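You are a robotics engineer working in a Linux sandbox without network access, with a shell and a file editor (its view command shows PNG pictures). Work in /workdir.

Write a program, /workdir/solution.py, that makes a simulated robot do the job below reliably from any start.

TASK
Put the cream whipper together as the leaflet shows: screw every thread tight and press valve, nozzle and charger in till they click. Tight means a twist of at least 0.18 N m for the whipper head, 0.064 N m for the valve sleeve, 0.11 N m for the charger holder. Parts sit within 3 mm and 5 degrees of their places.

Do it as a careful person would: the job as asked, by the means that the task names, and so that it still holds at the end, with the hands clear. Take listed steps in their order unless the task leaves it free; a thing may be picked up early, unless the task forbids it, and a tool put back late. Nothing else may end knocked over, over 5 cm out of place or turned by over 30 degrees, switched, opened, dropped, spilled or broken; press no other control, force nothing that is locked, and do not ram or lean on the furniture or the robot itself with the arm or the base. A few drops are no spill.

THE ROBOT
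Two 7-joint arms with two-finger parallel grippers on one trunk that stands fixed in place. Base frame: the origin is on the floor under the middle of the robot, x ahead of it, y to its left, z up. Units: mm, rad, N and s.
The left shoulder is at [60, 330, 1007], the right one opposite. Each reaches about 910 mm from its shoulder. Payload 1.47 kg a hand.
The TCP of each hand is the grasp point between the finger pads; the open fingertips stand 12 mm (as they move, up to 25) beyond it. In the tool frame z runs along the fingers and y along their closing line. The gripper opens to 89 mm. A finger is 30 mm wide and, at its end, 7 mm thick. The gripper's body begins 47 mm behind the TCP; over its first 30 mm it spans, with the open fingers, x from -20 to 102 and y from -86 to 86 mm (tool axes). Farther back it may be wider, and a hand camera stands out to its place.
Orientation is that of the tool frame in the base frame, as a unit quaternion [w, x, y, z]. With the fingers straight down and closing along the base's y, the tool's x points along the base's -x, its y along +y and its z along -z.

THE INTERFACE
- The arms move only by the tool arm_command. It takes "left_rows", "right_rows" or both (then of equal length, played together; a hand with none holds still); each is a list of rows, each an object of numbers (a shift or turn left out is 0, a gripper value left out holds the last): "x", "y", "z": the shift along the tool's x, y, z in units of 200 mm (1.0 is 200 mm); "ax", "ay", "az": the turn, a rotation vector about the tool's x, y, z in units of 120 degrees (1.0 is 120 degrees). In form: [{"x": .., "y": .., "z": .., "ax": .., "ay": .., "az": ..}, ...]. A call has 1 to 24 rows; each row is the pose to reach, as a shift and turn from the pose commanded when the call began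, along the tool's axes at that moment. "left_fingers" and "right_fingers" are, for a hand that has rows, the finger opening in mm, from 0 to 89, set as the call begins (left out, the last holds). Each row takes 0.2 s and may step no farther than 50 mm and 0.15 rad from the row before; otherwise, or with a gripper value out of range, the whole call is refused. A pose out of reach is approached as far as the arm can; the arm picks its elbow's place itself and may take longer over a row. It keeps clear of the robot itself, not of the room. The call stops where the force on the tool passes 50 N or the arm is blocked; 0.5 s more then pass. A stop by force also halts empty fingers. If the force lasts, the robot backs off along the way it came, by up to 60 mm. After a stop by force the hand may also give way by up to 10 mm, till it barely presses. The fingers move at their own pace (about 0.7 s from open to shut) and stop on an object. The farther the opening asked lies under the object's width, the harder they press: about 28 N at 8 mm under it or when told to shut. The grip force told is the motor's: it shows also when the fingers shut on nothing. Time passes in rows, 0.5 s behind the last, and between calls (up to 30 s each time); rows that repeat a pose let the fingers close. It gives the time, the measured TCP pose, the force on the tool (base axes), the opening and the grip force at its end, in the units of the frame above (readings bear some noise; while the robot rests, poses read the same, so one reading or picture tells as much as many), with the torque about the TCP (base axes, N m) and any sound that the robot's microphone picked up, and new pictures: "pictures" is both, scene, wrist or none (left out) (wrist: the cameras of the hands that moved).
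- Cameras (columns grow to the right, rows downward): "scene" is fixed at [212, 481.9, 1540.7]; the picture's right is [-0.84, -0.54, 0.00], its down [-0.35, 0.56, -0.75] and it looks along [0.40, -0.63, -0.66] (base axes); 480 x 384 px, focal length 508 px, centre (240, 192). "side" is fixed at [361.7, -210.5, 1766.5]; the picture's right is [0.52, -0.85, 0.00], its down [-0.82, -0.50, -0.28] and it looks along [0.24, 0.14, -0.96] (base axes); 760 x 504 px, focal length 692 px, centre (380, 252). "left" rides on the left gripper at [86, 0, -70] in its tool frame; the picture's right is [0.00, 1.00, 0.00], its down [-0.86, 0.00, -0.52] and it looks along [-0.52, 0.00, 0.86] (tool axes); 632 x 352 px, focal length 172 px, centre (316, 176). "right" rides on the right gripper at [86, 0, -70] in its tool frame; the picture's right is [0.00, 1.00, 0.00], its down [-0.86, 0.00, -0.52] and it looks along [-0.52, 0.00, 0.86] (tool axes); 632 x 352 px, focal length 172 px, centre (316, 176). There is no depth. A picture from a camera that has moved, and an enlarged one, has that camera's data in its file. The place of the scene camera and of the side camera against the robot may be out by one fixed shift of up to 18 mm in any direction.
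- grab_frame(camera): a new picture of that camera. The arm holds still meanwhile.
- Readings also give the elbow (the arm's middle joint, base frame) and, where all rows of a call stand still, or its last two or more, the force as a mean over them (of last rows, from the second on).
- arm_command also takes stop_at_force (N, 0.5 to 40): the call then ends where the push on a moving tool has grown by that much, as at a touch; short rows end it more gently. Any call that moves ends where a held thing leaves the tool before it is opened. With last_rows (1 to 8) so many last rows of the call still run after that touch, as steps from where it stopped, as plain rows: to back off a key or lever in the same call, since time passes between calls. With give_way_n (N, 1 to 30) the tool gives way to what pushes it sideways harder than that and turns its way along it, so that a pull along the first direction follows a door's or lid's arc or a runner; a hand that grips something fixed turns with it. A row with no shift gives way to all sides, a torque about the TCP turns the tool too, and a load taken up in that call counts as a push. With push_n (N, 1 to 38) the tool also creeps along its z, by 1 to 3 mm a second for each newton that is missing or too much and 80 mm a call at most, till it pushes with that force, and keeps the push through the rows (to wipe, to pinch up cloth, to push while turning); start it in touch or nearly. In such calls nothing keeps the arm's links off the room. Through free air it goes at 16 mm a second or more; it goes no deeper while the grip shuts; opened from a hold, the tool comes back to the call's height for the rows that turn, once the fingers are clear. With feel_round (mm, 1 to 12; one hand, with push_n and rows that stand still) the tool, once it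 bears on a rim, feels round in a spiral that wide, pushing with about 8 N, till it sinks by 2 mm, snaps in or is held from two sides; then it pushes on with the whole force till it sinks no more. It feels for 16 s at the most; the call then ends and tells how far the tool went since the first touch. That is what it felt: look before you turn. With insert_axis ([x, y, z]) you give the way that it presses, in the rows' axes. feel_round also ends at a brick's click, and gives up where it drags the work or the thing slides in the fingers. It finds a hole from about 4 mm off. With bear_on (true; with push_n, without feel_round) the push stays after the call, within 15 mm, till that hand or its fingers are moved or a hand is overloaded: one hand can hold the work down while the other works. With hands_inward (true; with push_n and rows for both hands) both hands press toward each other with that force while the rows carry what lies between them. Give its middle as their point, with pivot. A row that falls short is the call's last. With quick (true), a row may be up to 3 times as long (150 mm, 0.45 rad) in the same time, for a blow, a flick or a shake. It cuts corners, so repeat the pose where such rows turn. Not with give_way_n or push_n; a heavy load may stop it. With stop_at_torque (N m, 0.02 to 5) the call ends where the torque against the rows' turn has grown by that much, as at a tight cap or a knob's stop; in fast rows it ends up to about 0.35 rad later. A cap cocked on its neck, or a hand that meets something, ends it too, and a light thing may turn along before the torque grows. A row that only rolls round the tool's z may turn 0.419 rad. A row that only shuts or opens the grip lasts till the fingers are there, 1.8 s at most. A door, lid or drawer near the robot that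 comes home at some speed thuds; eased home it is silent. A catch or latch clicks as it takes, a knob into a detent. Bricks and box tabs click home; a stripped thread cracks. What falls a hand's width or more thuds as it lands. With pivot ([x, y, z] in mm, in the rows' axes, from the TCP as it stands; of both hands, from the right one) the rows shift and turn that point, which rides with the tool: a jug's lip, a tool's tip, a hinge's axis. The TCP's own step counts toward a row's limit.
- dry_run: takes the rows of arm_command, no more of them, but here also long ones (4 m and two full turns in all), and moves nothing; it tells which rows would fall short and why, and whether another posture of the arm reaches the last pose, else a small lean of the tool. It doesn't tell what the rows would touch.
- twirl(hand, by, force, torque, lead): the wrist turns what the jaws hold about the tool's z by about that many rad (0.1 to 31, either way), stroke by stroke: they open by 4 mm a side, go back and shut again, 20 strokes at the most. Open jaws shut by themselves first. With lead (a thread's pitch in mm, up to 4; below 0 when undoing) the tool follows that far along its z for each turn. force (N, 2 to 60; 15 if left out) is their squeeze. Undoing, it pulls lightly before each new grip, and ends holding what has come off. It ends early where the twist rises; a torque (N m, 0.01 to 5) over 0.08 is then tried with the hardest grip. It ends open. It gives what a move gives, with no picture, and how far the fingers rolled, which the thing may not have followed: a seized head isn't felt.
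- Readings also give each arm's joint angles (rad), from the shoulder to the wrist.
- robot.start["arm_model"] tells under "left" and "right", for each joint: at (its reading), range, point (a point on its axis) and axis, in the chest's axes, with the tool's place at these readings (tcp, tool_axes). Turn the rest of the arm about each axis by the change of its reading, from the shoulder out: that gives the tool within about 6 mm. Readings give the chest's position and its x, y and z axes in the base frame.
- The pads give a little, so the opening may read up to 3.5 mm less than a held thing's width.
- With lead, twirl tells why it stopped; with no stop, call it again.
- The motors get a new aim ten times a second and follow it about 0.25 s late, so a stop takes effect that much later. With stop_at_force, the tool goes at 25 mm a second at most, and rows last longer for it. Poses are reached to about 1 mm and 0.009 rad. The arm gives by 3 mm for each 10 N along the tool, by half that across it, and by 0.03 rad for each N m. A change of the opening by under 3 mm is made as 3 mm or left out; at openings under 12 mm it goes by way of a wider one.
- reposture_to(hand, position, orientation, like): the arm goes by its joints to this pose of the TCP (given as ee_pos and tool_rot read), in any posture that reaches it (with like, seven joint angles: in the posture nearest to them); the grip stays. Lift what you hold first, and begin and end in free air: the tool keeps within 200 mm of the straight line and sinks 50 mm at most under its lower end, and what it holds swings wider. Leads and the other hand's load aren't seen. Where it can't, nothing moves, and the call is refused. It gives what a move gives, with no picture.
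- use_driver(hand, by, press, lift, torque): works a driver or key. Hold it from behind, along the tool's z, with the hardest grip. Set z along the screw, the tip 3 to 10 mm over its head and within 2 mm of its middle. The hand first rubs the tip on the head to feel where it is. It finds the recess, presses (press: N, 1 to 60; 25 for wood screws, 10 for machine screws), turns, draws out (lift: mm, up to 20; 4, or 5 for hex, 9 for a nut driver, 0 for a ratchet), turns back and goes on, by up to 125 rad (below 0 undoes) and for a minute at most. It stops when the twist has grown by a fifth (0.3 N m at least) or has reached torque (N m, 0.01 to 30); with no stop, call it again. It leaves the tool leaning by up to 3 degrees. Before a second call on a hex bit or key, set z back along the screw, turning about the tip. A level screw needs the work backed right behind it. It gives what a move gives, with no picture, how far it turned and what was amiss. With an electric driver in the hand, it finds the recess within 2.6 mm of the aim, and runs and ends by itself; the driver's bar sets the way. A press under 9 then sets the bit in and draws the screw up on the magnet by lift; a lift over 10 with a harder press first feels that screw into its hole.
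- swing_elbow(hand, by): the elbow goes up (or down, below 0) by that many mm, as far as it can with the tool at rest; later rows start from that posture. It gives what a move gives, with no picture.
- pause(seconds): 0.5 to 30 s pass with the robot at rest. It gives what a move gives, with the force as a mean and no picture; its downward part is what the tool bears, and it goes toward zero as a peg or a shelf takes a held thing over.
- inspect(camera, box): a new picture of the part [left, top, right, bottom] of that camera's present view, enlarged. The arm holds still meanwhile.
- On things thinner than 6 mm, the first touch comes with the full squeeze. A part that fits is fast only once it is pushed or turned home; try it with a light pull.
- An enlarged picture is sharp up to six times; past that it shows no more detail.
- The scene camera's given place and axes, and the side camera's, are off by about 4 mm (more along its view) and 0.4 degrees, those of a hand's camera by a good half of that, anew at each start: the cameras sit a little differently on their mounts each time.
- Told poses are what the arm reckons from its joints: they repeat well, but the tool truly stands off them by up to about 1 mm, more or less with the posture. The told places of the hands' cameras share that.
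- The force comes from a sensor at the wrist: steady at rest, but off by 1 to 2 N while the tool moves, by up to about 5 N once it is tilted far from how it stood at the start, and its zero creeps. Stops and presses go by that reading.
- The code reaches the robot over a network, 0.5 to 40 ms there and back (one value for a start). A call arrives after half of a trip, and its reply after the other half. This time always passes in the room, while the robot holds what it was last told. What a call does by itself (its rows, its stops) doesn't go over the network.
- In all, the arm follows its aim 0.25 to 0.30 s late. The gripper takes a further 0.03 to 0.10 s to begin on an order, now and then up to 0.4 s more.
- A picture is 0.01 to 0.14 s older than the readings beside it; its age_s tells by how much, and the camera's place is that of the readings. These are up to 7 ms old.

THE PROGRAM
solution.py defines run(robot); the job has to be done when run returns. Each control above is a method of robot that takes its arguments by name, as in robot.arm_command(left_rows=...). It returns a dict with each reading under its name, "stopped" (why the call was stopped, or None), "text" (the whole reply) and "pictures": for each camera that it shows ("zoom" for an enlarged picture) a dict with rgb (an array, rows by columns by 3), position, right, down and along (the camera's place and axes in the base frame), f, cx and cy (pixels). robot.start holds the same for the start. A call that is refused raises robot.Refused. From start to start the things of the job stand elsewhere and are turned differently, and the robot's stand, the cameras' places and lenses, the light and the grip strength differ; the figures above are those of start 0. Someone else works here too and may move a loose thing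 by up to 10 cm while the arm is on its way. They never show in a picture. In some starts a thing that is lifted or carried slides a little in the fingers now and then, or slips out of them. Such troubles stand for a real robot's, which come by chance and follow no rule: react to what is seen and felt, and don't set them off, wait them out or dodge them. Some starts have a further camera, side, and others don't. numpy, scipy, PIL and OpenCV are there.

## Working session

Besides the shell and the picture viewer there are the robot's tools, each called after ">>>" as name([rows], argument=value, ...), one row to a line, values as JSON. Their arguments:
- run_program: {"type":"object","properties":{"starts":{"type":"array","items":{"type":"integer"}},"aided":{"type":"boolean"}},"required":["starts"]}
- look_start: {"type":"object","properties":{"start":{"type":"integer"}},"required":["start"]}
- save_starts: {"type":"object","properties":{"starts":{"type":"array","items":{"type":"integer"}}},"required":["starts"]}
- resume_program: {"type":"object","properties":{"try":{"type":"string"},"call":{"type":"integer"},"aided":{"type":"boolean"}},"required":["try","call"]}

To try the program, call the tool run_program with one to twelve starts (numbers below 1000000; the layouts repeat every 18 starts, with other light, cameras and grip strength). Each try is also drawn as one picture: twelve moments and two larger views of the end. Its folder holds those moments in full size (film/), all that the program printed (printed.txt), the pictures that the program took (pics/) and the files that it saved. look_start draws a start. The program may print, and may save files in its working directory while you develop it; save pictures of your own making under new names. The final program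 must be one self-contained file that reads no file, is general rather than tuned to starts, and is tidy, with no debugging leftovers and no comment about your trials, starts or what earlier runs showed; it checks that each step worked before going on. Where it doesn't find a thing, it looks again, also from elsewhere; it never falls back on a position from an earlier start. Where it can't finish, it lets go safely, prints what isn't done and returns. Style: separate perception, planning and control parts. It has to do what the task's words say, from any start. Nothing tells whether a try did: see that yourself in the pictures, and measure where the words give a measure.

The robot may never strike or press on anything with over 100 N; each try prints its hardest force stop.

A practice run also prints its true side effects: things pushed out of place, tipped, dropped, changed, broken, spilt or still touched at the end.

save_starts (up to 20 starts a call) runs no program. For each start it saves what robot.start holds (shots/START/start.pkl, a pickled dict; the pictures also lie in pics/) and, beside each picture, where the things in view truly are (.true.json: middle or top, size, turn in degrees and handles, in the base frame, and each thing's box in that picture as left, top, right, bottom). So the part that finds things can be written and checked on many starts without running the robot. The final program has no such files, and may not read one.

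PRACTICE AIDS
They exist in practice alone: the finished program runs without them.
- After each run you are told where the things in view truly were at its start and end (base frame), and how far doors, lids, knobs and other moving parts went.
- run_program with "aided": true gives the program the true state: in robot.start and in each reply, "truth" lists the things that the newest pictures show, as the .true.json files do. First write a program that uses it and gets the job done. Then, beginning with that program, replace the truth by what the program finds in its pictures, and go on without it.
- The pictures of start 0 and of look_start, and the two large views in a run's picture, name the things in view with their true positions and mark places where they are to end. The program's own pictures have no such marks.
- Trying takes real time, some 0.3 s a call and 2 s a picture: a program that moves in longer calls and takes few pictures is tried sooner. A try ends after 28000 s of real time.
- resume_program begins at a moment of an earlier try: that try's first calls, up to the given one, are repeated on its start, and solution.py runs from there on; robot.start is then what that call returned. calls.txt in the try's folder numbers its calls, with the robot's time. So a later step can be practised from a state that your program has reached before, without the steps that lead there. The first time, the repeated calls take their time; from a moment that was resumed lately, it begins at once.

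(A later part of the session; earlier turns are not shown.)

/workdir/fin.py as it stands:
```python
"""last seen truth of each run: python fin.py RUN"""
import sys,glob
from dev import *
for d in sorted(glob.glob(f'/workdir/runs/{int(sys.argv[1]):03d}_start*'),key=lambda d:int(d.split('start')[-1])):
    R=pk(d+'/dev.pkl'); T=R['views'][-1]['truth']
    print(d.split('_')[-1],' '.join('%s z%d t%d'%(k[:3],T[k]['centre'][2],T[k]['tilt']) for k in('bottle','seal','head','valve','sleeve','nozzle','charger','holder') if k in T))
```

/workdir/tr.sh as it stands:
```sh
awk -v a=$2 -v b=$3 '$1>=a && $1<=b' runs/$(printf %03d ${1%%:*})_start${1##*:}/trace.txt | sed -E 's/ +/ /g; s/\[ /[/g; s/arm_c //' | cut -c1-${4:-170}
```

>>> run_program(starts=[68,69,70,71,72,73,74,75,76,77,78,79], aided=true)

```text
start 68: the program ran to its end; ended at 1220 s after 745 calls; force stops 0; side effects: none; picture: runs/052_start68/film.png
truly, at the start (base frame, mm): whipper bottle middle [661.0, -144.0, 847.0], turned -82.0 degrees; red seal middle [741.0, -31.0, 785.0], turned -120.0 degrees; whipper head middle [647.0, 96.0, 810.0], turned -36.0 degrees; blue valve middle [519.0, -7.0, 787.0], turned 119.0 degrees; valve sleeve middle [610.0, -76.0, 791.0], turned 98.0 degrees; star nozzle middle [726.0, 137.0, 799.0], turned 128.0 degrees; cream charger middle [607.0, 298.0, 789.0], turned 111.0 degrees; charger holder middle [524.0, 36.0, 793.0], turned 47.0 degrees; whipper parts board middle [645.0, 125.0, 794.0], turned -90.0 degrees
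truly, at the end (base frame, mm): whipper bottle middle [632.0, -294.0, 847.0], turned -92.0 degrees; red seal middle [632.0, -294.0, 913.0], turned -122.0 degrees; whipper head middle [640.0, -297.0, 920.0], turned -109.0 degrees; blue valve middle [637.0, -279.0, 941.0], turned -120.0 degrees; valve sleeve middle [637.0, -279.0, 946.0], turned -108.0 degrees; star nozzle middle [637.0, -278.0, 974.0], turned -139.0 degrees; cream charger middle [627.0, -308.0, 964.0], turned -45.0 degrees; charger holder middle [627.0, -308.0, 966.0], turned -120.0 degrees
truly, parts that move: kitchen scale tare button slides from 0 (shut) to 2 (open) mm: -0 at the start, -0 to -0 on the way, -0 at the end; blender speed dial turns from 0 (shut) to 135 (open) degrees: 0 at the start, 0 to 0 on the way, 0 at the end

start 69: the program ran to its end; ended at 1289 s after 1458 calls; force stops 0; side effects: none; picture: runs/052_start69/film.png
truly, at the start (base frame, mm): whipper bottle middle [658.0, -165.0, 847.0], turned -74.0 degrees; red seal middle [557.0, -202.0, 785.0], turned 78.0 degrees; whipper head middle [514.0, -58.0, 800.0], turned 81.0 degrees; blue valve middle [676.0, -85.0, 787.0], turned 116.0 degrees; valve sleeve middle [721.0, -65.0, 791.0], turned 73.0 degrees; star nozzle middle [480.0, 21.0, 788.0], turned -178.0 degrees; cream charger middle [477.0, 102.0, 789.0], turned 48.0 degrees; charger holder middle [467.0, 197.0, 793.0], turned -86.0 degrees; whipper parts board middle [595.0, 75.0, 794.0], turned -90.0 degrees
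truly, at the end (base frame, mm): whipper bottle middle [579.0, -336.0, 847.0], turned -74.0 degrees; red seal middle [580.0, -336.0, 913.0], turned 53.0 degrees; whipper head middle [588.0, -336.0, 920.0], turned -95.0 degrees; blue valve middle [739.0, -258.0, 787.0], turned 173.0 degrees; valve sleeve middle [721.0, -65.0, 791.0], turned 73.0 degrees; star nozzle middle [548.0, 19.0, 798.0], turned 90.0 degrees; cream charger middle [587.0, 64.0, 799.0], turned -90.0 degrees; charger holder middle [666.0, -162.0, 794.0], turned 180.0 degrees
truly, parts that move: kitchen scale tare button slides from 0 (shut) to 2 (open) mm: -0 at the start, -0 to -0 on the way, -0 at the end; blender speed dial turns from 0 (shut) to 135 (open) degrees: 0 at the start, 0 to 0 on the way, 0 at the end

start 70: the program ran to its end; ended at 1172 s after 683 calls; force stops 0; side effects: none; picture: runs/052_start70/film.png
truly, at the start (base frame, mm): whipper bottle middle [710.0, -231.0, 847.0], turned -81.0 degrees; red seal middle [552.0, 184.0, 785.0], turned -18.0 degrees; whipper head middle [597.0, -152.0, 800.0], turned -4.0 degrees; blue valve middle [582.0, 10.0, 797.0], turned 81.0 degrees; valve sleeve middle [652.0, -39.0, 801.0], turned -2.0 degrees; star nozzle middle [509.0, 20.0, 788.0], turned -177.0 degrees; cream charger middle [614.0, 168.0, 789.0], turned 79.0 degrees; charger holder middle [513.0, -26.0, 793.0], turned 155.0 degrees
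truly, at the end (base frame, mm): whipper bottle middle [625.0, -290.0, 847.0], turned -83.0 degrees; red seal middle [626.0, -290.0, 913.0], turned -64.0 degrees; whipper head middle [634.0, -291.0, 920.0], turned -101.0 degrees; blue valve middle [628.0, -274.0, 941.0], turned -113.0 degrees; valve sleeve middle [628.0, -274.0, 946.0], turned 27.0 degrees; star nozzle middle [628.0, -274.0, 974.0], turned -78.0 degrees; cream charger middle [622.0, -304.0, 964.0], turned -37.0 degrees; charger holder middle [622.0, -304.0, 966.0], turned 7.0 degrees
truly, parts that move: kitchen scale tare button slides from 0 (shut) to 2 (open) mm: -0 at the start, -0 to -0 on the way, -0 at the end; blender speed dial turns from 0 (shut) to 135 (open) degrees: 0 at the start, 0 to 0 on the way, 0 at the end

start 71: the program ran to its end; ended at 1213 s after 725 calls; force stops 0; side effects: none; picture: runs/052_start71/film.png
truly, at the start (base frame, mm): whipper bottle middle [646.0, -125.0, 847.0], turned -110.0 degrees; red seal middle [504.0, -60.0, 785.0], turned 132.0 degrees; whipper head middle [657.0, 260.0, 800.0], turned 28.0 degrees; blue valve middle [497.0, 254.0, 787.0], turned 69.0 degrees; valve sleeve middle [717.0, 5.0, 791.0], turned -164.0 degrees; star nozzle middle [571.0, -46.0, 788.0], turned 53.0 degrees; cream charger middle [558.0, -120.0, 789.0], turned -145.0 degrees; charger holder middle [502.0, 71.0, 799.0], turned 147.0 degrees; whipper parts board middle [608.0, 107.0, 794.0], turned -86.0 degrees
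truly, at the end (base frame, mm): whipper bottle middle [578.0, -338.0, 847.0], turned -119.0 degrees; red seal middle [578.0, -339.0, 913.0], turned 134.0 degrees; whipper head middle [586.0, -340.0, 920.0], turned -105.0 degrees; blue valve middle [582.0, -323.0, 941.0], turned -117.0 degrees; valve sleeve middle [582.0, -323.0, 946.0], turned 136.0 degrees; star nozzle middle [582.0, -323.0, 974.0], turned -82.0 degrees; cream charger middle [574.0, -352.0, 964.0], turned 62.0 degrees; charger holder middle [574.0, -352.0, 966.0], turned -91.0 degrees
truly, parts that move: kitchen scale tare button slides from 0 (shut) to 2 (open) mm: -0 at the start, -0 to -0 on the way, -0 at the end; blender speed dial turns from 0 (shut) to 135 (open) degrees: 0 at the start, 0 to 0 on the way, 0 at the end; pulse button slides from 0 (shut) to 3 (open) mm: -0 at the start, -0 to -0 on the way, -0 at the end

start 72: the program ran to its end; ended at 1383 s after 816 calls; force stops 0; side effects: none; picture: runs/052_start72/film.png
truly, at the start (base frame, mm): whipper bottle middle [659.0, -172.0, 847.0], turned -69.0 degrees; red seal middle [489.0, -59.0, 785.0], turned 77.0 degrees; whipper head middle [666.0, -51.0, 802.0], turned -10.0 degrees; blue valve middle [707.0, 148.0, 787.0], turned 72.0 degrees; valve sleeve middle [546.0, -48.0, 791.0], turned -157.0 degrees; star nozzle middle [686.0, 213.0, 788.0], turned 165.0 degrees; cream charger middle [561.0, 47.0, 799.0], turned 178.0 degrees; charger holder middle [647.0, 53.0, 804.0], turned -111.0 degrees; whipper parts board middle [595.0, 75.0, 794.0], turned -90.0 degrees
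truly, at the end (base frame, mm): whipper bottle middle [579.0, -337.0, 847.0], turned -119.0 degrees; red seal middle [579.0, -338.0, 913.0], turned 36.0 degrees; whipper head middle [587.0, -339.0, 920.0], turned -104.0 degrees; blue valve middle [583.0, -322.0, 941.0], turned 91.0 degrees; valve sleeve middle [583.0, -322.0, 946.0], turned -67.0 degrees; star nozzle middle [583.0, -322.0, 974.0], turned 141.0 degrees; cream charger middle [575.0, -352.0, 964.0], turned -117.0 degrees; charger holder middle [575.0, -351.0, 966.0], turned -90.0 degrees
truly, parts that move: kitchen scale tare button slides from 0 (shut) to 2 (open) mm: -0 at the start, -0 to -0 on the way, -0 at the end; blender speed dial turns from 0 (shut) to 135 (open) degrees: 0 at the start, 0 to 0 on the way, 0 at the end

start 73: the program ran to its end; ended at 1056 s after 609 calls; force stops 0; side effects: none; picture: runs/052_start73/film.png
truly, at the start (base frame, mm): whipper bottle middle [708.0, -292.0, 847.0], turned -96.0 degrees; red seal middle [531.0, -135.0, 785.0], turned -108.0 degrees; whipper head middle [686.0, -177.0, 800.0], turned 105.0 degrees; blue valve middle [600.0, -190.0, 787.0], turned 87.0 degrees; valve sleeve middle [693.0, 129.0, 791.0], turned 126.0 degrees; star nozzle middle [609.0, 109.0, 788.0], turned 143.0 degrees; cream charger middle [542.0, 27.0, 789.0], turned 171.0 degrees; charger holder middle [726.0, 74.0, 803.0], turned 98.0 degrees
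truly, at the end (base frame, mm): whipper bottle middle [629.0, -291.0, 847.0], turned -92.0 degrees; red seal middle [630.0, -290.0, 913.0], turned -141.0 degrees; whipper head middle [638.0, -292.0, 920.0], turned -93.0 degrees; blue valve middle [630.0, -275.0, 941.0], turned -79.0 degrees; valve sleeve middle [630.0, -275.0, 946.0], turned -109.0 degrees; star nozzle middle [630.0, -275.0, 974.0], turned -121.0 degrees; cream charger middle [628.0, -306.0, 964.0], turned -130.0 degrees; charger holder middle [629.0, -306.0, 966.0], turned -93.0 degrees
truly, parts that move: kitchen scale tare button slides from 0 (shut) to 2 (open) mm: -0 at the start, -0 to -0 on the way, -0 at the end; blender speed dial turns from 0 (shut) to 135 (open) degrees: 0 at the start, 0 to 0 on the way, 0 at the end

start 74: the program ran to its end; ended at 963 s after 597 calls; force stops 0; side effects: none; picture: runs/052_start74/film.png
truly, at the start (base frame, mm): whipper bottle middle [611.0, -212.0, 847.0], turned -86.0 degrees; red seal middle [491.0, -156.0, 785.0], turned 5.0 degrees; whipper head middle [612.0, -6.0, 810.0], turned 124.0 degrees; blue valve middle [466.0, 182.0, 787.0], turned 81.0 degrees; valve sleeve middle [671.0, -85.0, 791.0], turned 152.0 degrees; star nozzle middle [465.0, 89.0, 798.0], turned -19.0 degrees; cream charger middle [553.0, 183.0, 789.0], turned -9.0 degrees; charger holder middle [660.0, 106.0, 793.0], turned -13.0 degrees; whipper parts board middle [545.0, 25.0, 794.0], turned -90.0 degrees; leaflet middle [805.0, -215.0, 913.0], turned -90.0 degrees
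truly, at the end (base frame, mm): whipper bottle middle [528.0, -365.0, 847.0], turned -83.0 degrees; red seal middle [529.0, -365.0, 913.0], turned 30.0 degrees; whipper head middle [537.0, -366.0, 920.0], turned -97.0 degrees; blue valve middle [530.0, -349.0, 941.0], turned -104.0 degrees; valve sleeve middle [530.0, -349.0, 946.0], turned -96.0 degrees; star nozzle middle [530.0, -350.0, 974.0], turned -118.0 degrees; cream charger middle [527.0, -379.0, 964.0], turned -120.0 degrees; charger holder middle [526.0, -380.0, 966.0], turned -20.0 degrees; freezer door middle [618.0, 608.0, 1265.0], turned to 0.0 degrees (shut 0.0, open 112.0)
truly, parts that move: freezer door turns from 0 (shut) to 112 (open) degrees: 0 at the start, 0 to 0 on the way, 0 at the end; kitchen scale tare button slides from 0 (shut) to 2 (open) mm: -0 at the start, -0 to -0 on the way, -0 at the end; blender speed dial turns from 0 (shut) to 135 (open) degrees: 0 at the start, 0 to 0 on the way, 0 at the end; pulse button slides from 0 (shut) to 3 (open) mm: -0 at the start, -0 to -0 on the way, -0 at the end

start 75: the program ran to its end; ended at 1038 s after 604 calls; force stops 0; side effects: none; picture: runs/052_start75/film.png
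truly, at the start (base frame, mm): whipper bottle middle [711.0, -235.0, 847.0], turned -111.0 degrees; red seal middle [662.0, -58.0, 795.0], turned 132.0 degrees; whipper head middle [664.0, -138.0, 800.0], turned 89.0 degrees; blue valve middle [511.0, 136.0, 787.0], turned 127.0 degrees; valve sleeve middle [618.0, 160.0, 791.0], turned -20.0 degrees; star nozzle middle [531.0, 66.0, 788.0], turned -8.0 degrees; cream charger middle [671.0, 179.0, 789.0], turned -131.0 degrees; charger holder middle [556.0, -113.0, 794.0], turned -127.0 degrees; whipper parts board middle [645.0, 27.0, 794.0], turned -89.0 degrees
truly, at the end (base frame, mm): whipper bottle middle [624.0, -291.0, 847.0], turned -115.0 degrees; red seal middle [623.0, -291.0, 913.0], turned 143.0 degrees; whipper head middle [632.0, -289.0, 920.0], turned -75.0 degrees; blue valve middle [620.0, -276.0, 941.0], turned -75.0 degrees; valve sleeve middle [620.0, -276.0, 946.0], turned -162.0 degrees; star nozzle middle [620.0, -276.0, 974.0], turned 75.0 degrees; cream charger middle [627.0, -306.0, 964.0], turned -74.0 degrees; charger holder middle [628.0, -305.0, 966.0], turned -139.0 degrees
truly, parts that move: kitchen scale tare button slides from 0 (shut) to 2 (open) mm: -0 at the start, -0 to -0 on the way, -0 at the end; blender speed dial turns from 0 (shut) to 135 (open) degrees: 0 at the start, 0 to 0 on the way, 0 at the end

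start 76: the program ran to its end; ended at 845 s after 513 calls; force stops 0; side effects: none; picture: runs/052_start76/film.png
truly, at the start (base frame, mm): whipper bottle middle [620.0, -285.0, 847.0], turned -76.0 degrees; red seal middle [636.0, -163.0, 785.0], turned 90.0 degrees; whipper head middle [479.0, -123.0, 807.0], turned -8.0 degrees; blue valve middle [704.0, -163.0, 787.0], turned 74.0 degrees; valve sleeve middle [580.0, 22.0, 801.0], turned -10.0 degrees; star nozzle middle [510.0, 118.0, 788.0], turned 118.0 degrees; cream charger middle [541.0, -10.0, 799.0], turned 0.0 degrees; charger holder middle [487.0, -225.0, 794.0], turned -142.0 degrees; whipper parts board middle [572.0, -16.0, 794.0], turned -91.0 degrees
truly, at the end (base frame, mm): whipper bottle middle [532.0, -367.0, 847.0], turned -78.0 degrees; red seal middle [531.0, -366.0, 913.0], turned 110.0 degrees; whipper head middle [540.0, -364.0, 920.0], turned -72.0 degrees; blue valve middle [527.0, -352.0, 941.0], turned -73.0 degrees; valve sleeve middle [527.0, -352.0, 946.0], turned -78.0 degrees; star nozzle middle [527.0, -352.0, 974.0], turned 32.0 degrees; cream charger middle [536.0, -381.0, 964.0], turned -94.0 degrees; charger holder middle [536.0, -381.0, 966.0], turned -16.0 degrees; freezer door middle [668.0, 558.0, 1265.0], turned to 0.0 degrees (shut 0.0, open 112.0)
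truly, parts that move: freezer door turns from 0 (shut) to 112 (open) degrees: 0 at the start, 0 to 0 on the way, 0 at the end; kitchen scale tare button slides from 0 (shut) to 2 (open) mm: -0 at the start, -0 to -0 on the way, -0 at the end; blender speed dial turns from 0 (shut) to 135 (open) degrees: 0 at the start, 0 to 0 on the way, 0 at the end

start 77: the program ran to its end; ended at 921 s after 586 calls; force stops 0; side effects: none; picture: runs/052_start77/film.png
truly, at the start (base frame, mm): whipper bottle middle [597.0, -176.0, 847.0], turned -92.0 degrees; red seal middle [518.0, -201.0, 785.0], turned -20.0 degrees; whipper head middle [630.0, 11.0, 810.0], turned -134.0 degrees; blue valve middle [631.0, 234.0, 787.0], turned 110.0 degrees; valve sleeve middle [523.0, -108.0, 791.0], turned -73.0 degrees; star nozzle middle [444.0, 79.0, 788.0], turned -178.0 degrees; cream charger middle [674.0, -72.0, 789.0], turned 147.0 degrees; charger holder middle [570.0, 236.0, 794.0], turned 71.0 degrees; whipper parts board middle [545.0, 75.0, 794.0], turned -90.0 degrees
truly, at the end (base frame, mm): whipper bottle middle [532.0, -366.0, 847.0], turned -100.0 degrees; red seal middle [532.0, -367.0, 913.0], turned -41.0 degrees; whipper head middle [540.0, -369.0, 920.0], turned -107.0 degrees; blue valve middle [537.0, -351.0, 941.0], turned 40.0 degrees; valve sleeve middle [537.0, -351.0, 946.0], turned -108.0 degrees; star nozzle middle [537.0, -351.0, 974.0], turned -133.0 degrees; cream charger middle [527.0, -380.0, 964.0], turned -122.0 degrees; charger holder middle [528.0, -380.0, 966.0], turned 108.0 degrees
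truly, parts that move: kitchen scale tare button slides from 0 (shut) to 2 (open) mm: -0 at the start, -0 to -0 on the way, -0 at the end; blender speed dial turns from 0 (shut) to 135 (open) degrees: 0 at the start, 0 to 0 on the way, 0 at the end

start 78: the program ran to its end; ended at 1137 s after 683 calls; force stops 0; side effects: none; picture: runs/052_start78/film.png
truly, at the start (base frame, mm): whipper bottle middle [670.0, -124.0, 847.0], turned -111.0 degrees; red seal middle [560.0, -31.0, 785.0], turned 66.0 degrees; whipper head middle [528.0, 120.0, 804.0], turned 134.0 degrees; blue valve middle [750.0, 128.0, 787.0], turned -7.0 degrees; valve sleeve middle [688.0, -23.0, 791.0], turned -22.0 degrees; star nozzle middle [576.0, 259.0, 788.0], turned 96.0 degrees; cream charger middle [700.0, 267.0, 789.0], turned 145.0 degrees; charger holder middle [646.0, 157.0, 803.0], turned -113.0 degrees
truly, at the end (base frame, mm): whipper bottle middle [627.0, -292.0, 847.0], turned -114.0 degrees; red seal middle [628.0, -293.0, 913.0], turned 76.0 degrees; whipper head middle [636.0, -292.0, 920.0], turned -89.0 degrees; blue valve middle [627.0, -276.0, 941.0], turned -78.0 degrees; valve sleeve middle [627.0, -276.0, 946.0], turned -87.0 degrees; star nozzle middle [627.0, -276.0, 974.0], turned -66.0 degrees; cream charger middle [627.0, -307.0, 963.0], turned -13.0 degrees; charger holder middle [627.0, -306.0, 966.0], turned -103.0 degrees
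truly, parts that move: kitchen scale tare button slides from 0 (shut) to 2 (open) mm: -0 at the start, -0 to -0 on the way, -0 at the end; blender speed dial turns from 0 (shut) to 135 (open) degrees: 0 at the start, 0 to 0 on the way, 0 at the end

start 79: the program ran to its end; ended at 1035 s after 657 calls; force stops 0; side effects: none; picture: runs/052_start79/film.png
truly, at the start (base frame, mm): whipper bottle middle [625.0, -49.0, 847.0], turned -75.0 degrees; red seal middle [621.0, 66.0, 793.0], turned -4.0 degrees; whipper head middle [509.0, -66.0, 800.0], turned 162.0 degrees; blue valve middle [738.0, 184.0, 787.0], turned -56.0 degrees; valve sleeve middle [461.0, 224.0, 791.0], turned 8.0 degrees; star nozzle middle [491.0, 189.0, 788.0], turned -150.0 degrees; cream charger middle [546.0, 268.0, 799.0], turned -105.0 degrees; charger holder middle [702.0, 276.0, 793.0], turned -15.0 degrees; whipper parts board middle [595.0, 175.0, 794.0], turned -90.0 degrees
truly, at the end (base frame, mm): whipper bottle middle [580.0, -335.0, 847.0], turned -74.0 degrees; red seal middle [581.0, -335.0, 913.0], turned -60.0 degrees; whipper head middle [589.0, -336.0, 920.0], turned -95.0 degrees; blue valve middle [582.0, -320.0, 941.0], turned 117.0 degrees; valve sleeve middle [582.0, -320.0, 946.0], turned 97.0 degrees; star nozzle middle [582.0, -320.0, 974.0], turned -69.0 degrees; cream charger middle [579.0, -350.0, 964.0], turned -83.0 degrees; charger holder middle [579.0, -350.0, 966.0], turned -55.0 degrees
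truly, parts that move: kitchen scale tare button slides from 0 (shut) to 2 (open) mm: -0 at the start, -0 to -0 on the way, -0 at the end; blender speed dial turns from 0 (shut) to 135 (open) degrees: 0 at the start, 0 to 0 on the way, 0 at the end; pulse button slides from 0 (shut) to 3 (open) mm: -0 at the start, -0 to -0 on the way, -0 at the end
```

```bash
cd /workdir; python fin.py 52; grep -E ">> (Setback|While|Not)|heard (thud|crack|pop)|lower False|STOP|PRESS" runs/052_start*/log.txt | grep -v start69 | sed -E 's/runs.052_start//; s/.log.txt: *[0-9]+//' | cut -c1-150; python lg.py 52 69
```

```text
start68 bot z847 t0 sea z913 t0 hea z920 t0 val z941 t0 sle z946 t0 noz z974 t4 cha z964 t1 hol z966 t0
start69 bot z847 t0 sea z913 t0 hea z920 t0 val z787 t90 sle z791 t90 noz z798 t90 cha z799 t90 hol z794 t90
start70 bot z847 t0 sea z913 t0 hea z920 t0 val z941 t0 sle z946 t0 noz z974 t0 cha z964 t1 hol z966 t0
start71 bot z847 t0 sea z913 t0 hea z920 t0 val z941 t0 sle z946 t0 noz z974 t0 cha z964 t1 hol z966 t0
start72 bot z848 t0 sea z913 t0 hea z920 t0 val z941 t0 sle z946 t0 noz z974 t0 cha z964 t1 hol z966 t0
start73 bot z848 t0 sea z913 t0 hea z920 t0 val z941 t0 sle z946 t0 noz z974 t0 cha z964 t1 hol z966 t0
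start74 bot z848 t0 sea z913 t0 hea z920 t0 val z941 t0 sle z946 t0 noz z974 t1 cha z964 t1 hol z966 t0
start75 bot z847 t0 sea z913 t0 hea z920 t0 val z941 t0 sle z946 t0 noz z974 t0 cha z964 t1 hol z966 t0
start76 bot z848 t0 sea z913 t0 hea z920 t0 val z941 t0 sle z946 t0 noz z974 t1 cha z964 t1 hol z966 t0
start77 bot z848 t0 sea z913 t0 hea z920 t0 val z941 t0 sle z946 t0 noz z974 t1 cha z964 t1 hol z966 t0
start78 bot z847 t0 sea z913 t0 hea z920 t0 val z941 t0 sle z946 t0 noz z974 t1 cha z963 t0 hol z966 t0
start79 bot z847 t0 sea z913 t0 hea z920 t0 val z941 t0 sle z946 t0 noz z974 t1 cha z964 t0 hol z966 t0
68 #379 PRESS square
68 #505 PRESS square
68 #517 PRESS square
68 #529 PRESS square
68 #574   STOP stopped in row 3 (right hand): the held thing left the tool ['go', 'pick', 'fit_next']
68 #575 >> Setback: stopped in row 3 (right hand): the held thing left the tool.
68 #699 PRESS square
68 #712 PRESS square
68 #725 PRESS square
70 #248 >> Setback: the fingers met something on their way to the seal.
70 #392   STOP stopped in row 23 (right hand): the held thing left the tool ['take_route', 'travel', 'put_on']
70 #393 >> Setback: stopped in row 23 (right hand): the held thing left the tool.
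70 #414   STOP stopped in row 16 (right hand): the held thing left the tool ['take_route', 'travel', 'put_on']
70 #415 >> Setback: stopped in row 16 (right hand): the held thing left the tool.
70 #547   heard thud in ['take_route', 'travel', 'put_on']
70 #547   STOP stopped in row 16 (right hand): the held thing left the tool ['take_route', 'travel', 'put_on']
70 #548 >> Setback: stopped in row 16 (right hand): the held thing left the tool.
71 #72   STOP stopped in row 9 (right hand): the held thing left the tool ['take_route', 'travel', 'put_down']
71 #73 >> Setback: stopped in row 9 (right hand): the held thing left the tool.
71 #88   STOP stopped in row 16 (right hand): the held thing left the tool ['take_route', 'travel', 'put_down']
71 #89 >> Setback: stopped in row 16 (right hand): the held thing left the tool.
71 #103   STOP stopped in row 5 (right hand): the held thing left the tool ['take_route', 'travel', 'put_down']
71 #104 >> Setback: stopped in row 5 (right hand): the held thing left the tool.
71 #129   STOP stopped in row 8 (right hand): the held thing left the tool ['take_route', 'travel', 'put_down']
71 #130 >> Setback: stopped in row 8 (right hand): the held thing left the tool.
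71 #271 >> Setback: the hand fell short of its goal.
71 #444   STOP stopped in row 23 (right hand): the held thing left the tool ['take_route', 'travel', 'put_on']
71 #445 >> Setback: stopped in row 23 (right hand): the held thing left the tool.
71 #569 >> Setback: the charger has moved.
72 #288 PRESS swivel 0.65
72 #327 PRESS valve
72 #337 PRESS valve
72 #345 PRESS valve
72 #353 PRESS valve
72 #361 PRESS valve
72 #543 PRESS square
72 #556 PRESS nozzle
72 #566 PRESS nozzle
72 #576 PRESS nozzle
72 #584 PRESS nozzle
72 #603   heard pop in ['go', 'pick', 'relay']
72 #637 PRESS square
72 #650 PRESS nozzle
72 #660 PRESS nozzle
72 #669 PRESS nozzle
73 #350 PRESS valve
73 #459 PRESS square
75 #184   STOP stopped in row 8 (right hand): the held thing left the tool ['take_route', 'travel', 'put_down']
75 #185 >> Setback: stopped in row 8 (right hand): the held thing left the tool.
75 #252 >> Setback: there is no free way for the hand.
75 #454 PRESS square
77 #300   STOP stopped in row 16 (right hand): the held thing left the tool ['take_route', 'travel', 'put_on']
77 #301 >> Setback: stopped in row 16 (right hand): the held thing left the tool.
78 #413   STOP stopped in row 22 (right hand): the held thing left the tool ['take_route', 'travel', 'put_on']
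78 #414 >> Setback: stopped in row 22 (right hand): the held thing left the tool.
== 052_start69
bot0.0 > sea0.0 > val0.0 > noz0.1 > cha0.2 > hol0.1 > sea0.0 [SE#219] hea0.2 T320 [HE#329] val0.2 <#344 STOP stopped in row 12 (right hand): the held thing left the tool ['take_route', 'travel', 'put_on']> <#345 !stopped in row 12 (right hand): the held thing left the tool.> <#351 see valve NONE [349, 351]> <#367 !the valve cannot be grasped.> <#372 see valve NONE [370, 372]> <#376 see valve NONE [374, 376]> <#376 SURVEY> <#440 !not found: valve.> <#445 see valve NONE [442, 445]> <#450 see valve NONE [447, 450]> <#450 SURVEY> <#479 !the valve cannot be grasped.> <#484 see valve NONE [481, 484]> <#489 see valve NONE [486, 489]> <#554 !not found: valve.> <#559 see valve NONE [556, 559]> <#564 see valve NONE [561, 564]> <#597 see valve NONE [595, 597]> <#601 see valve NONE [599, 601]> <#670 see valve NONE [668, 670]> <#674 see valve NONE [672, 674]> <#708 see valve NONE [706, 708]> <#713 see valve NONE [710, 713]> <#783 see valve NONE [780, 783]> <#788 see valve NONE [785, 788]> <#821 see valve NONE [819, 821]> <#825 see valve NONE [823, 825]> <#894 see valve NONE [892, 894]> <#898 see valve NONE [896, 898]> <#932 see valve NONE [930, 932]> <#937 see valve NONE [934, 937]> <#1007 see valve NONE [1004, 1007]> <#1012 see valve NONE [1009, 1012]> <#1046 see valve NONE [1044, 1046]> <#1050 see valve NONE [1048, 1050]> <#1119 see valve NONE [1117, 1119]> <#1123 see valve NONE [1121, 1123]> <#1157 see valve NONE [1155, 1157]> <#1162 see valve NONE [1159, 1162]> <#1232 see valve NONE [1229, 1232]> <#1237 see valve NONE [1234, 1237]> <#1273 see valve NONE [1270, 1273]> <#1278 see valve NONE [1275, 1278]> <#1347 see valve NONE [1345, 1347]> <#1351 see valve NONE [1349, 1351]> <#1386 see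 valve NONE [1383, 1386]> <#1391 see valve NONE [1388, 1391]> <#1458 >> Not fitted: valve, sleeve, nozzle, charger, holder.> <#1458 END real 1489s cpu 217s>
```

```bash
cd /workdir && python lg.py 52 68 485 545 | cut -c1-130; ./tr.sh 52:68 492 514 170; python lg.py 52 68 695 745 | grep -v whipper| cut -c1-130
```

```text
== 052_start68
486  confirm nozzle at [659.5 -17.4 789. ] tilt90 az1 ERR[-0.5 0.6 1. ] t90
490  holds w16.4 f21.6
493  whipper s0.13 head at [ 639.5 -296.1 920. ] tilt0 az-111 ERR[-0.5 -0.1 -0. ] t0 dyaw-3
494  inhand s0.51 nozzle at [ 604.3 -362. 997.1] tilt0 az69 ERR[-1.7 1. -0.9] t0 moved [ 0.1 -0. 0. ] 0.0deg 494
497  heard snap in ['push', 'lower', 'put_on']
497  lower True off [-1.7 0.5 -1.3]
505  see nozzle at [ 636. -276.2 973.5] tilt6 az71 ERR[-1. 2.8 -0.5] t2 s0.84 [502, 505]
505  whipper s0.60 head at [ 639.5 -295.7 920. ] tilt0 az-111 ERR[-0.5 0.3 -0. ] t0 dyaw-3
505 PRESS square
517  see nozzle at [ 636. -276. 973.7] tilt4 az71 ERR[-1. 2. -0.3] t0 s0.86 [515, 517]
517  whipper s0.61 head at [ 639.5 -295.5 920. ] tilt0 az-111 ERR[-0.5 0.5 -0. ] t0 dyaw-3
517 PRESS square
529  see nozzle at [ 636.1 -276.2 973.6] tilt5 az71 ERR[-0.9 1.8 -0.4] t0 s0.85 [527, 529]
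529  whipper s0.60 head at [ 639.6 -295.8 919.9] tilt0 az-111 ERR[-0.4 0.2 -0.1] t0 dyaw-3
529 PRESS square
541  see nozzle at [ 636.2 -275.6 973. ] tilt4 az71 ERR[-0.8 2.4 -1. ] t0 s0.80 [539, 541]
541  whipper s0.60 head at [ 639.7 -295.6 919.9] tilt0 az-111 ERR[-0.3 0.4 -0.1] t0 dyaw-3
541 >> The nozzle is fitted.
545  see charger at [ 701.1 -175.5 784.7] tilt91 az-45 ERR[ 0.1 0.5 -4.3] t90 s0.95 [543, 545]
492 810.8 r take_route<travel<put_on p[598.1 -378.6 997.2] b69 l90 dq0.57 F[2.2 -3.7 -2.2] Tz0.510 w16.4/22.1 
495 814.0 r go<put_on<fit_next p[630.5 -293.8 988.8] b69 l90 dq0.63 F[2.2 -3.8 -2.4] Tz0.480 w16.4/21.9 
496 816.2 r touch<lower<put_on p[630.6 -294.2 981. ] b69 l90 dq0.63 F[1.9 -3.9 -1.9] Tz0.480 w16.4/22.3 the force on the tool changed by as much as was asked 
497 819.6 r push<lower<put_on p[628.8 -294. 972.7] b70 l92 dq0.62 F[1.6 -4.4 -1.1] Tz0.510 w16.4/22.3 it sank and bears again, or is held from two sides snap [[-1.8, -0.1
498 820.6 r grip<let_go<put_on p[628.8 -293.8 972.6] b70 l93 dq0.62 F[2.3 -4. -2.1] Tz0.490 w30.0/0.1 
499 821.9 r go<let_go<put_on p[614. -336. 970.4] b70 l92 dq0.58 F[2.2 -4. -2.3] Tz0.490 w30.0/0.1 
500 826.3 r take_route<travel<examine p[559.7 -388.6 1052.5] b5 l17 dq0.69 F[0.8 0.6 -1.4] Tz-0.020 w30.0/0.1 
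501 827.9 r repos reposture<straighten<travel p[559.7 -388.4 1052.2] b5 l17 dq0.01 F[0.6 0.4 -1.1] Tz-0.010 w30.0/0.1 
503 829.5 r take_route<travel<examine p[541.4 -184.6 1052.3] b5 l17 dq0.31 F[0.6 0.4 -1.1] Tz-0.010 w30.0/0.2 
504 830.5 r repos reposture<straighten<travel p[541.6 -184.8 1052.8] b5 l17 dq0.02 F[0.7 0.7 -1.4] Tz-0.020 w30.0/0.0 
506 832.5 r take_route<travel<hover p[635.3 -277.7 1043.9] b-11 l0 dq0.10 F[0.4 0.1 0.2] Tz0.000 w30.0/0.0 
507 833.3 r roll<holding<__enter__ p[635.2 -278. 1043.4] b-11 l0 dq0.10 F[0.2 0.1 -0.1] Tz0.000 w30.0/0.0 
508 836.9 r touch<holding<__enter__ p[636.5 -277.3 983.7] b-11 l0 dq0.09 F[0.2 0.2 -0.3] Tz0.010 w30.0/0.1 
509 837.8 r grip<holding<__enter__ p[636.9 -277.4 983.9] b-10 l0 dq0.09 F[0.1 0.6 -0.3] Tz0.000 w17.6/24.2 
510 838.5 r go<square<fasten p[636.9 -277.5 983.9] b-10 l0 dq0.09 F[0.3 0.6 -0.2] Tz0.010 w17.6/23.9 
511 841.5 r square<fasten<fit_next p[637.5 -277.1 983.3] b-10 l1 dq0.09 F[-3.3 0.7 12.6] Tz-0.020 w17.6/23.5 
512 842.9 r grip<holding<__exit__ p[638. -276.9 983.3] b-10 l1 dq0.09 F[0. 0.4 -0.2] Tz0.000 w29.6/0.0 
513 844.0 r go<holding<__exit__ p[637.5 -277.8 1028. ] b-11 l0 dq0.09 F[0.2 0.2 -0.5] Tz0.000 w29.6/0.1 
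514 845.6 r take_route<travel<examine p[559.1 -385.5 1052.2] b5 l17 dq0.18 F[0.6 0.8 -1.5] Tz-0.030 w29.6/0.0 
== 052_start68
699  see nozzle at [ 636.3 -277.5 974.6] tilt4 az-112 ERR[-0.7 1.5 0.6] t0 s0.62 [696, 699]
699 PRESS square
712  see nozzle at [ 636.6 -277.9 974.6] tilt6 az-112 ERR[-0.4 1.1 0.6] t0 s0.58 [710, 712]
712 PRESS square
725  see nozzle at [ 635.9 -279.1 975.2] tilt7 az-112 ERR[-1.1 -0.1 1.2] t3 s0.78 [722, 725]
725 PRESS square
737  see nozzle at [ 636.8 -276.6 975.8] tilt4 az-112 ERR[-0.2 1.4 1.8] t4 s0.78 [735, 737]
737 >> The nozzle is fitted.
745 END real 1691s cpu 140s
```

```bash
cd /workdir && python lg.py 52 72 305 400 | grep -v whipper | cut -c1-130; ./tr.sh 52:72 316 322 200;  python lg.py 52 72 525 690 | grep -v whipper | cut -c1-130; ./tr.sh 52:72 533 537 200; grep -c "" runs/052_start72/trace.txt; grep -i "snap\|pop" runs/052_start72/trace.txt | cut -c1-60
```

```text
== 052_start72
306  see valve at [608.4 -1.9 796.8] tilt90 az-4 ERR[ 1.4 -0.9 -0.2] t90 s1.02 [304, 306]
306 PICK right valve cost0.1 open27 lean0
309  confirm valve at [607.3 -0.8 796.8] tilt90 az-3 ERR[ 0.3 0.2 -0.2] t90
313  holds w13.6 f20.7
317  inhand s0.66 valve at [ 572.9 -411.1 965.1] tilt0 az85 ERR[ 0.9 1.9 -2.9] t1 moved [-2.3 0.1 0.1] 0.0deg 317
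320  lower True off [-0.9 0.6 -0.1]
327  see valve at [ 578.9 -323.4 946.5] tilt3 az84 ERR[-0.1 -2.4 1.5] t8 s1.04 [325, 327]
327 PRESS valve
337  see valve at [ 579. -323.6 944.6] tilt2 az-95 ERR[ 0. -1.6 -1.4] t9 s1.02 [334, 337]
337 PRESS valve
345  see valve at [ 579.1 -323.1 945.6] tilt3 az-93 ERR[ 0.1 -1.1 -0.4] t9 s1.01 [343, 345]
345 PRESS valve
353  see valve at [ 579.4 -323. 945.7] tilt9 az-93 ERR[ 0.4 -1. -0.3] t9 s1.03 [351, 353]
353 PRESS valve
361  see valve at [ 578.7 -323.5 946. ] tilt3 az-95 ERR[-0.3 -1.5 0. ] t10 s0.97 [359, 361]
361 PRESS valve
370  see valve at [ 579.1 -323.6 945.4] tilt4 az-95 ERR[ 0.1 -1.6 -0.6] t9 s1.01 [367, 370]
375  see valve at [ 578.9 -323.4 945.9] tilt5 az-94 ERR[-0.1 -1.4 -0.1] t10 s1.01 [372, 375]
375 PICK right valve cost3.1 open27 lean3
378  confirm valve at [ 579.6 -323.2 946.2] tilt5 az-94 ERR[ 0.6 -1.2 0.2] t10
382  holds w13.6 f22.4
382 PUT [ 626.5 -400.5 786.8]
390  see valve at [ 625.1 -404.2 786.6] tilt90 az-82 ERR[-0.9 -0.2 -0.4] t90 s0.95 [388, 390]
390 PICK right valve cost0.1 open27 lean0
394  confirm valve at [ 626.4 -403.6 786.6] tilt90 az-90 ERR[ 0.4 0.4 -0.4] t90
398  holds w13.3 f24.3
318 525.9 r go<put_on<fit_next p[577.5 -339.6 976.2] b85 l90 dq0.76 F[0.4 0. 0.2] Tz0.040 w13.6/20.7 
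319 528.4 r touch<lower<put_on p[577.8 -339.8 964.8] b85 l90 dq0.75 F[-0.1 2.2 1.2] Tz0.050 w13.6/20.9 the force on the tool changed by as much as was asked 
320 545.8 r push<lower<put_on p[576.9 -339.6 959.1] b84 l92 dq0.75 F[2.2 -1.7 8.9] Tz0.050 w13.6/20.9 [[-0.8, -0.3, -2.8]]
321 547.2 r grip<let_go<put_on p[576.8 -340. 959.2] b84 l92 dq0.75 F[0.1 0.1 0.4] Tz0.010 w25.2/0.0 
322 548.7 r go<let_go<put_on p[570.9 -382.7 954.1] b85 l92 dq0.70 F[0.1 0. -0.1] Tz0.000 w25.2/0.0 
== 052_start72
528  holds w16.7 f21.9
528  route 3 5s [ 606.9 -121.1 830.6] [ 563.8 -427.9 998.2]
532  inhand s0.60 nozzle at [ 566. -411.1 997.2] tilt0 az36 ERR[ 1. 0.9 -1.8] t0 moved [-0.7 -0.1 -0.3] 0.1deg 532
535  heard snap in ['push', 'lower', 'put_on']
535  lower True off [ 0.4 0.4 -1.8]
543  see nozzle at [ 579.9 -324. 977.8] tilt5 az-99 ERR[-0.1 -2. 3.8] t3 s0.73 [540, 543]
543 PRESS square
556  see nozzle at [ 580. -323.8 978.4] tilt1 az-99 ERR[-0. -2.8 4.4] t0 s0.71 [553, 556]
556 PRESS nozzle
566  see nozzle at [ 580.2 -323.3 977.6] tilt1 az-99 ERR[ 0.2 -2.3 3.6] t0 s0.75 [563, 566]
566 PRESS nozzle
576  see nozzle at [ 580.1 -323.5 978.2] tilt1 az-99 ERR[ 0.1 -2.5 4.2] t0 s0.72 [573, 576]
576 PRESS nozzle
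584  see nozzle at [ 580.1 -323. 977.1] tilt1 az-99 ERR[ 0.1 -2. 3.1] t0 s0.74 [582, 584]
584 PRESS nozzle
592  see nozzle at [ 580.5 -323.7 977.5] tilt1 az-99 ERR[ 0.5 -2.7 3.5] t0 s0.72 [590, 592]
596  see nozzle at [ 580.3 -323. 977.5] tilt1 az-99 ERR[ 0.3 -2. 3.5] t0 s0.72 [594, 596]
596 PICK right nozzle cost3.1 open31 lean22
599  confirm nozzle at [ 580.6 -321.3 974.8] tilt1 az-99 ERR[ 0.6 -0.3 0.8] t0
603  heard pop in ['go', 'pick', 'relay']
603  holds w18.0 f23.8
603 PUT [ 546.5 -440.5 789. ]
613  see nozzle at [ 546. -443.4 789. ] tilt90 az-48 ERR[ 1. -1.4 1. ] t90 s0.98 [611, 613]
613 PICK right nozzle cost0.1 open31 lean0
617  confirm nozzle at [ 546. -443.4 789. ] tilt90 az-48 ERR[ 1. -1.4 1. ] t90
621  holds w17.7 f22.3
625  inhand s0.40 nozzle at [ 565.6 -411. 995.8] tilt0 az126 ERR[ 0.6 1. -1.2] t1 moved [-2.6 -0. -0.1] 0.0deg 625
628  lower True off [-1. 0.9 1.3]
637  see nozzle at [ 579.4 -323.3 980.6] tilt6 az-99 ERR[ 0.4 -1.3 1.6] t5 s0.73 [634, 637]
637 PRESS square
650  see nozzle at [ 580.4 -323. 982.8] tilt1 az-100 ERR[ 0.4 -2. 3.8] t0 s0.72 [647, 650]
650 PRESS nozzle
654  heard snap in ['press', 'fasten', 'fit_next']
660  see nozzle at [ 580.5 -323.2 979. ] tilt1 az-99 ERR[ 0.5 -3.2 5. ] t0 s0.75 [657, 660]
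660 PRESS nozzle
669  see nozzle at [ 580.7 -323.2 978.1] tilt1 az-99 ERR[ 0.7 -2.2 4.1] t0 s0.76 [666, 669]
669 PRESS nozzle
678  see nozzle at [ 580.2 -322.3 974.8] tilt1 az-100 ERR[ 0.2 -2.3 0.8] t0 s0.83 [675, 678]
678 >> The nozzle is fitted.
682  see charger at [562.2 46.7 798.9] tilt90 az88 ERR[ 1.2 -0.3 -0.1] t90 s1.13 [680, 682]
682 PICK right charger cost0.1 open31 lean0
685  confirm charger at [562.1 46.6 798.9] tilt90 az88 ERR[ 1.1 -0.4 -0.1] t90
689  holds w17.7 f21.8
533 899.6 r go<put_on<fit_next p[577.1 -338.4 989.8] b81 l90 dq0.73 F[-0.1 0.3 1.1] Tz-0.040 w16.7/21.9 
534 902.0 r touch<lower<put_on p[577.3 -338.3 981.2] b81 l90 dq0.73 F[1.1 1.5 1.2] Tz0.010 w16.7/21.5 the force on the tool changed by as much as was asked 
535 906.3 r push<lower<put_on p[577.9 -338.2 973.1] b83 l91 dq0.72 F[0. 0.6 2.1] Tz0.020 w16.7/21.7 it sank and bears again, or is held from two sides snap [[0.4, -0.1, -6.2]]
536 907.3 r grip<let_go<put_on p[577.9 -338.2 973.1] b83 l92 dq0.72 F[0.1 0.5 0.7] Tz-0.020 w29.9/0.2 
537 908.7 r go<let_go<put_on p[572.1 -382.7 971.4] b83 l91 dq0.68 F[-0.3 0.3 0.9] Tz-0.080 w29.9/0.0 
638
405 699.0 r arm_c push<lower<put_on p[ 578.5 -340.7  955.8] 
535 906.3 r arm_c push<lower<put_on p[ 577.9 -338.2  973.1] 
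603 1010.5 r arm_c go<pick<relay p[ 586.8 -320.5 1009.1] b6 
654 1118.1 r arm_c press<fasten<fit_next p[ 582.  -322.5 101
696 1196.5 r arm_c push<lower<put_on p[ 573.4 -368.   965.5]
```

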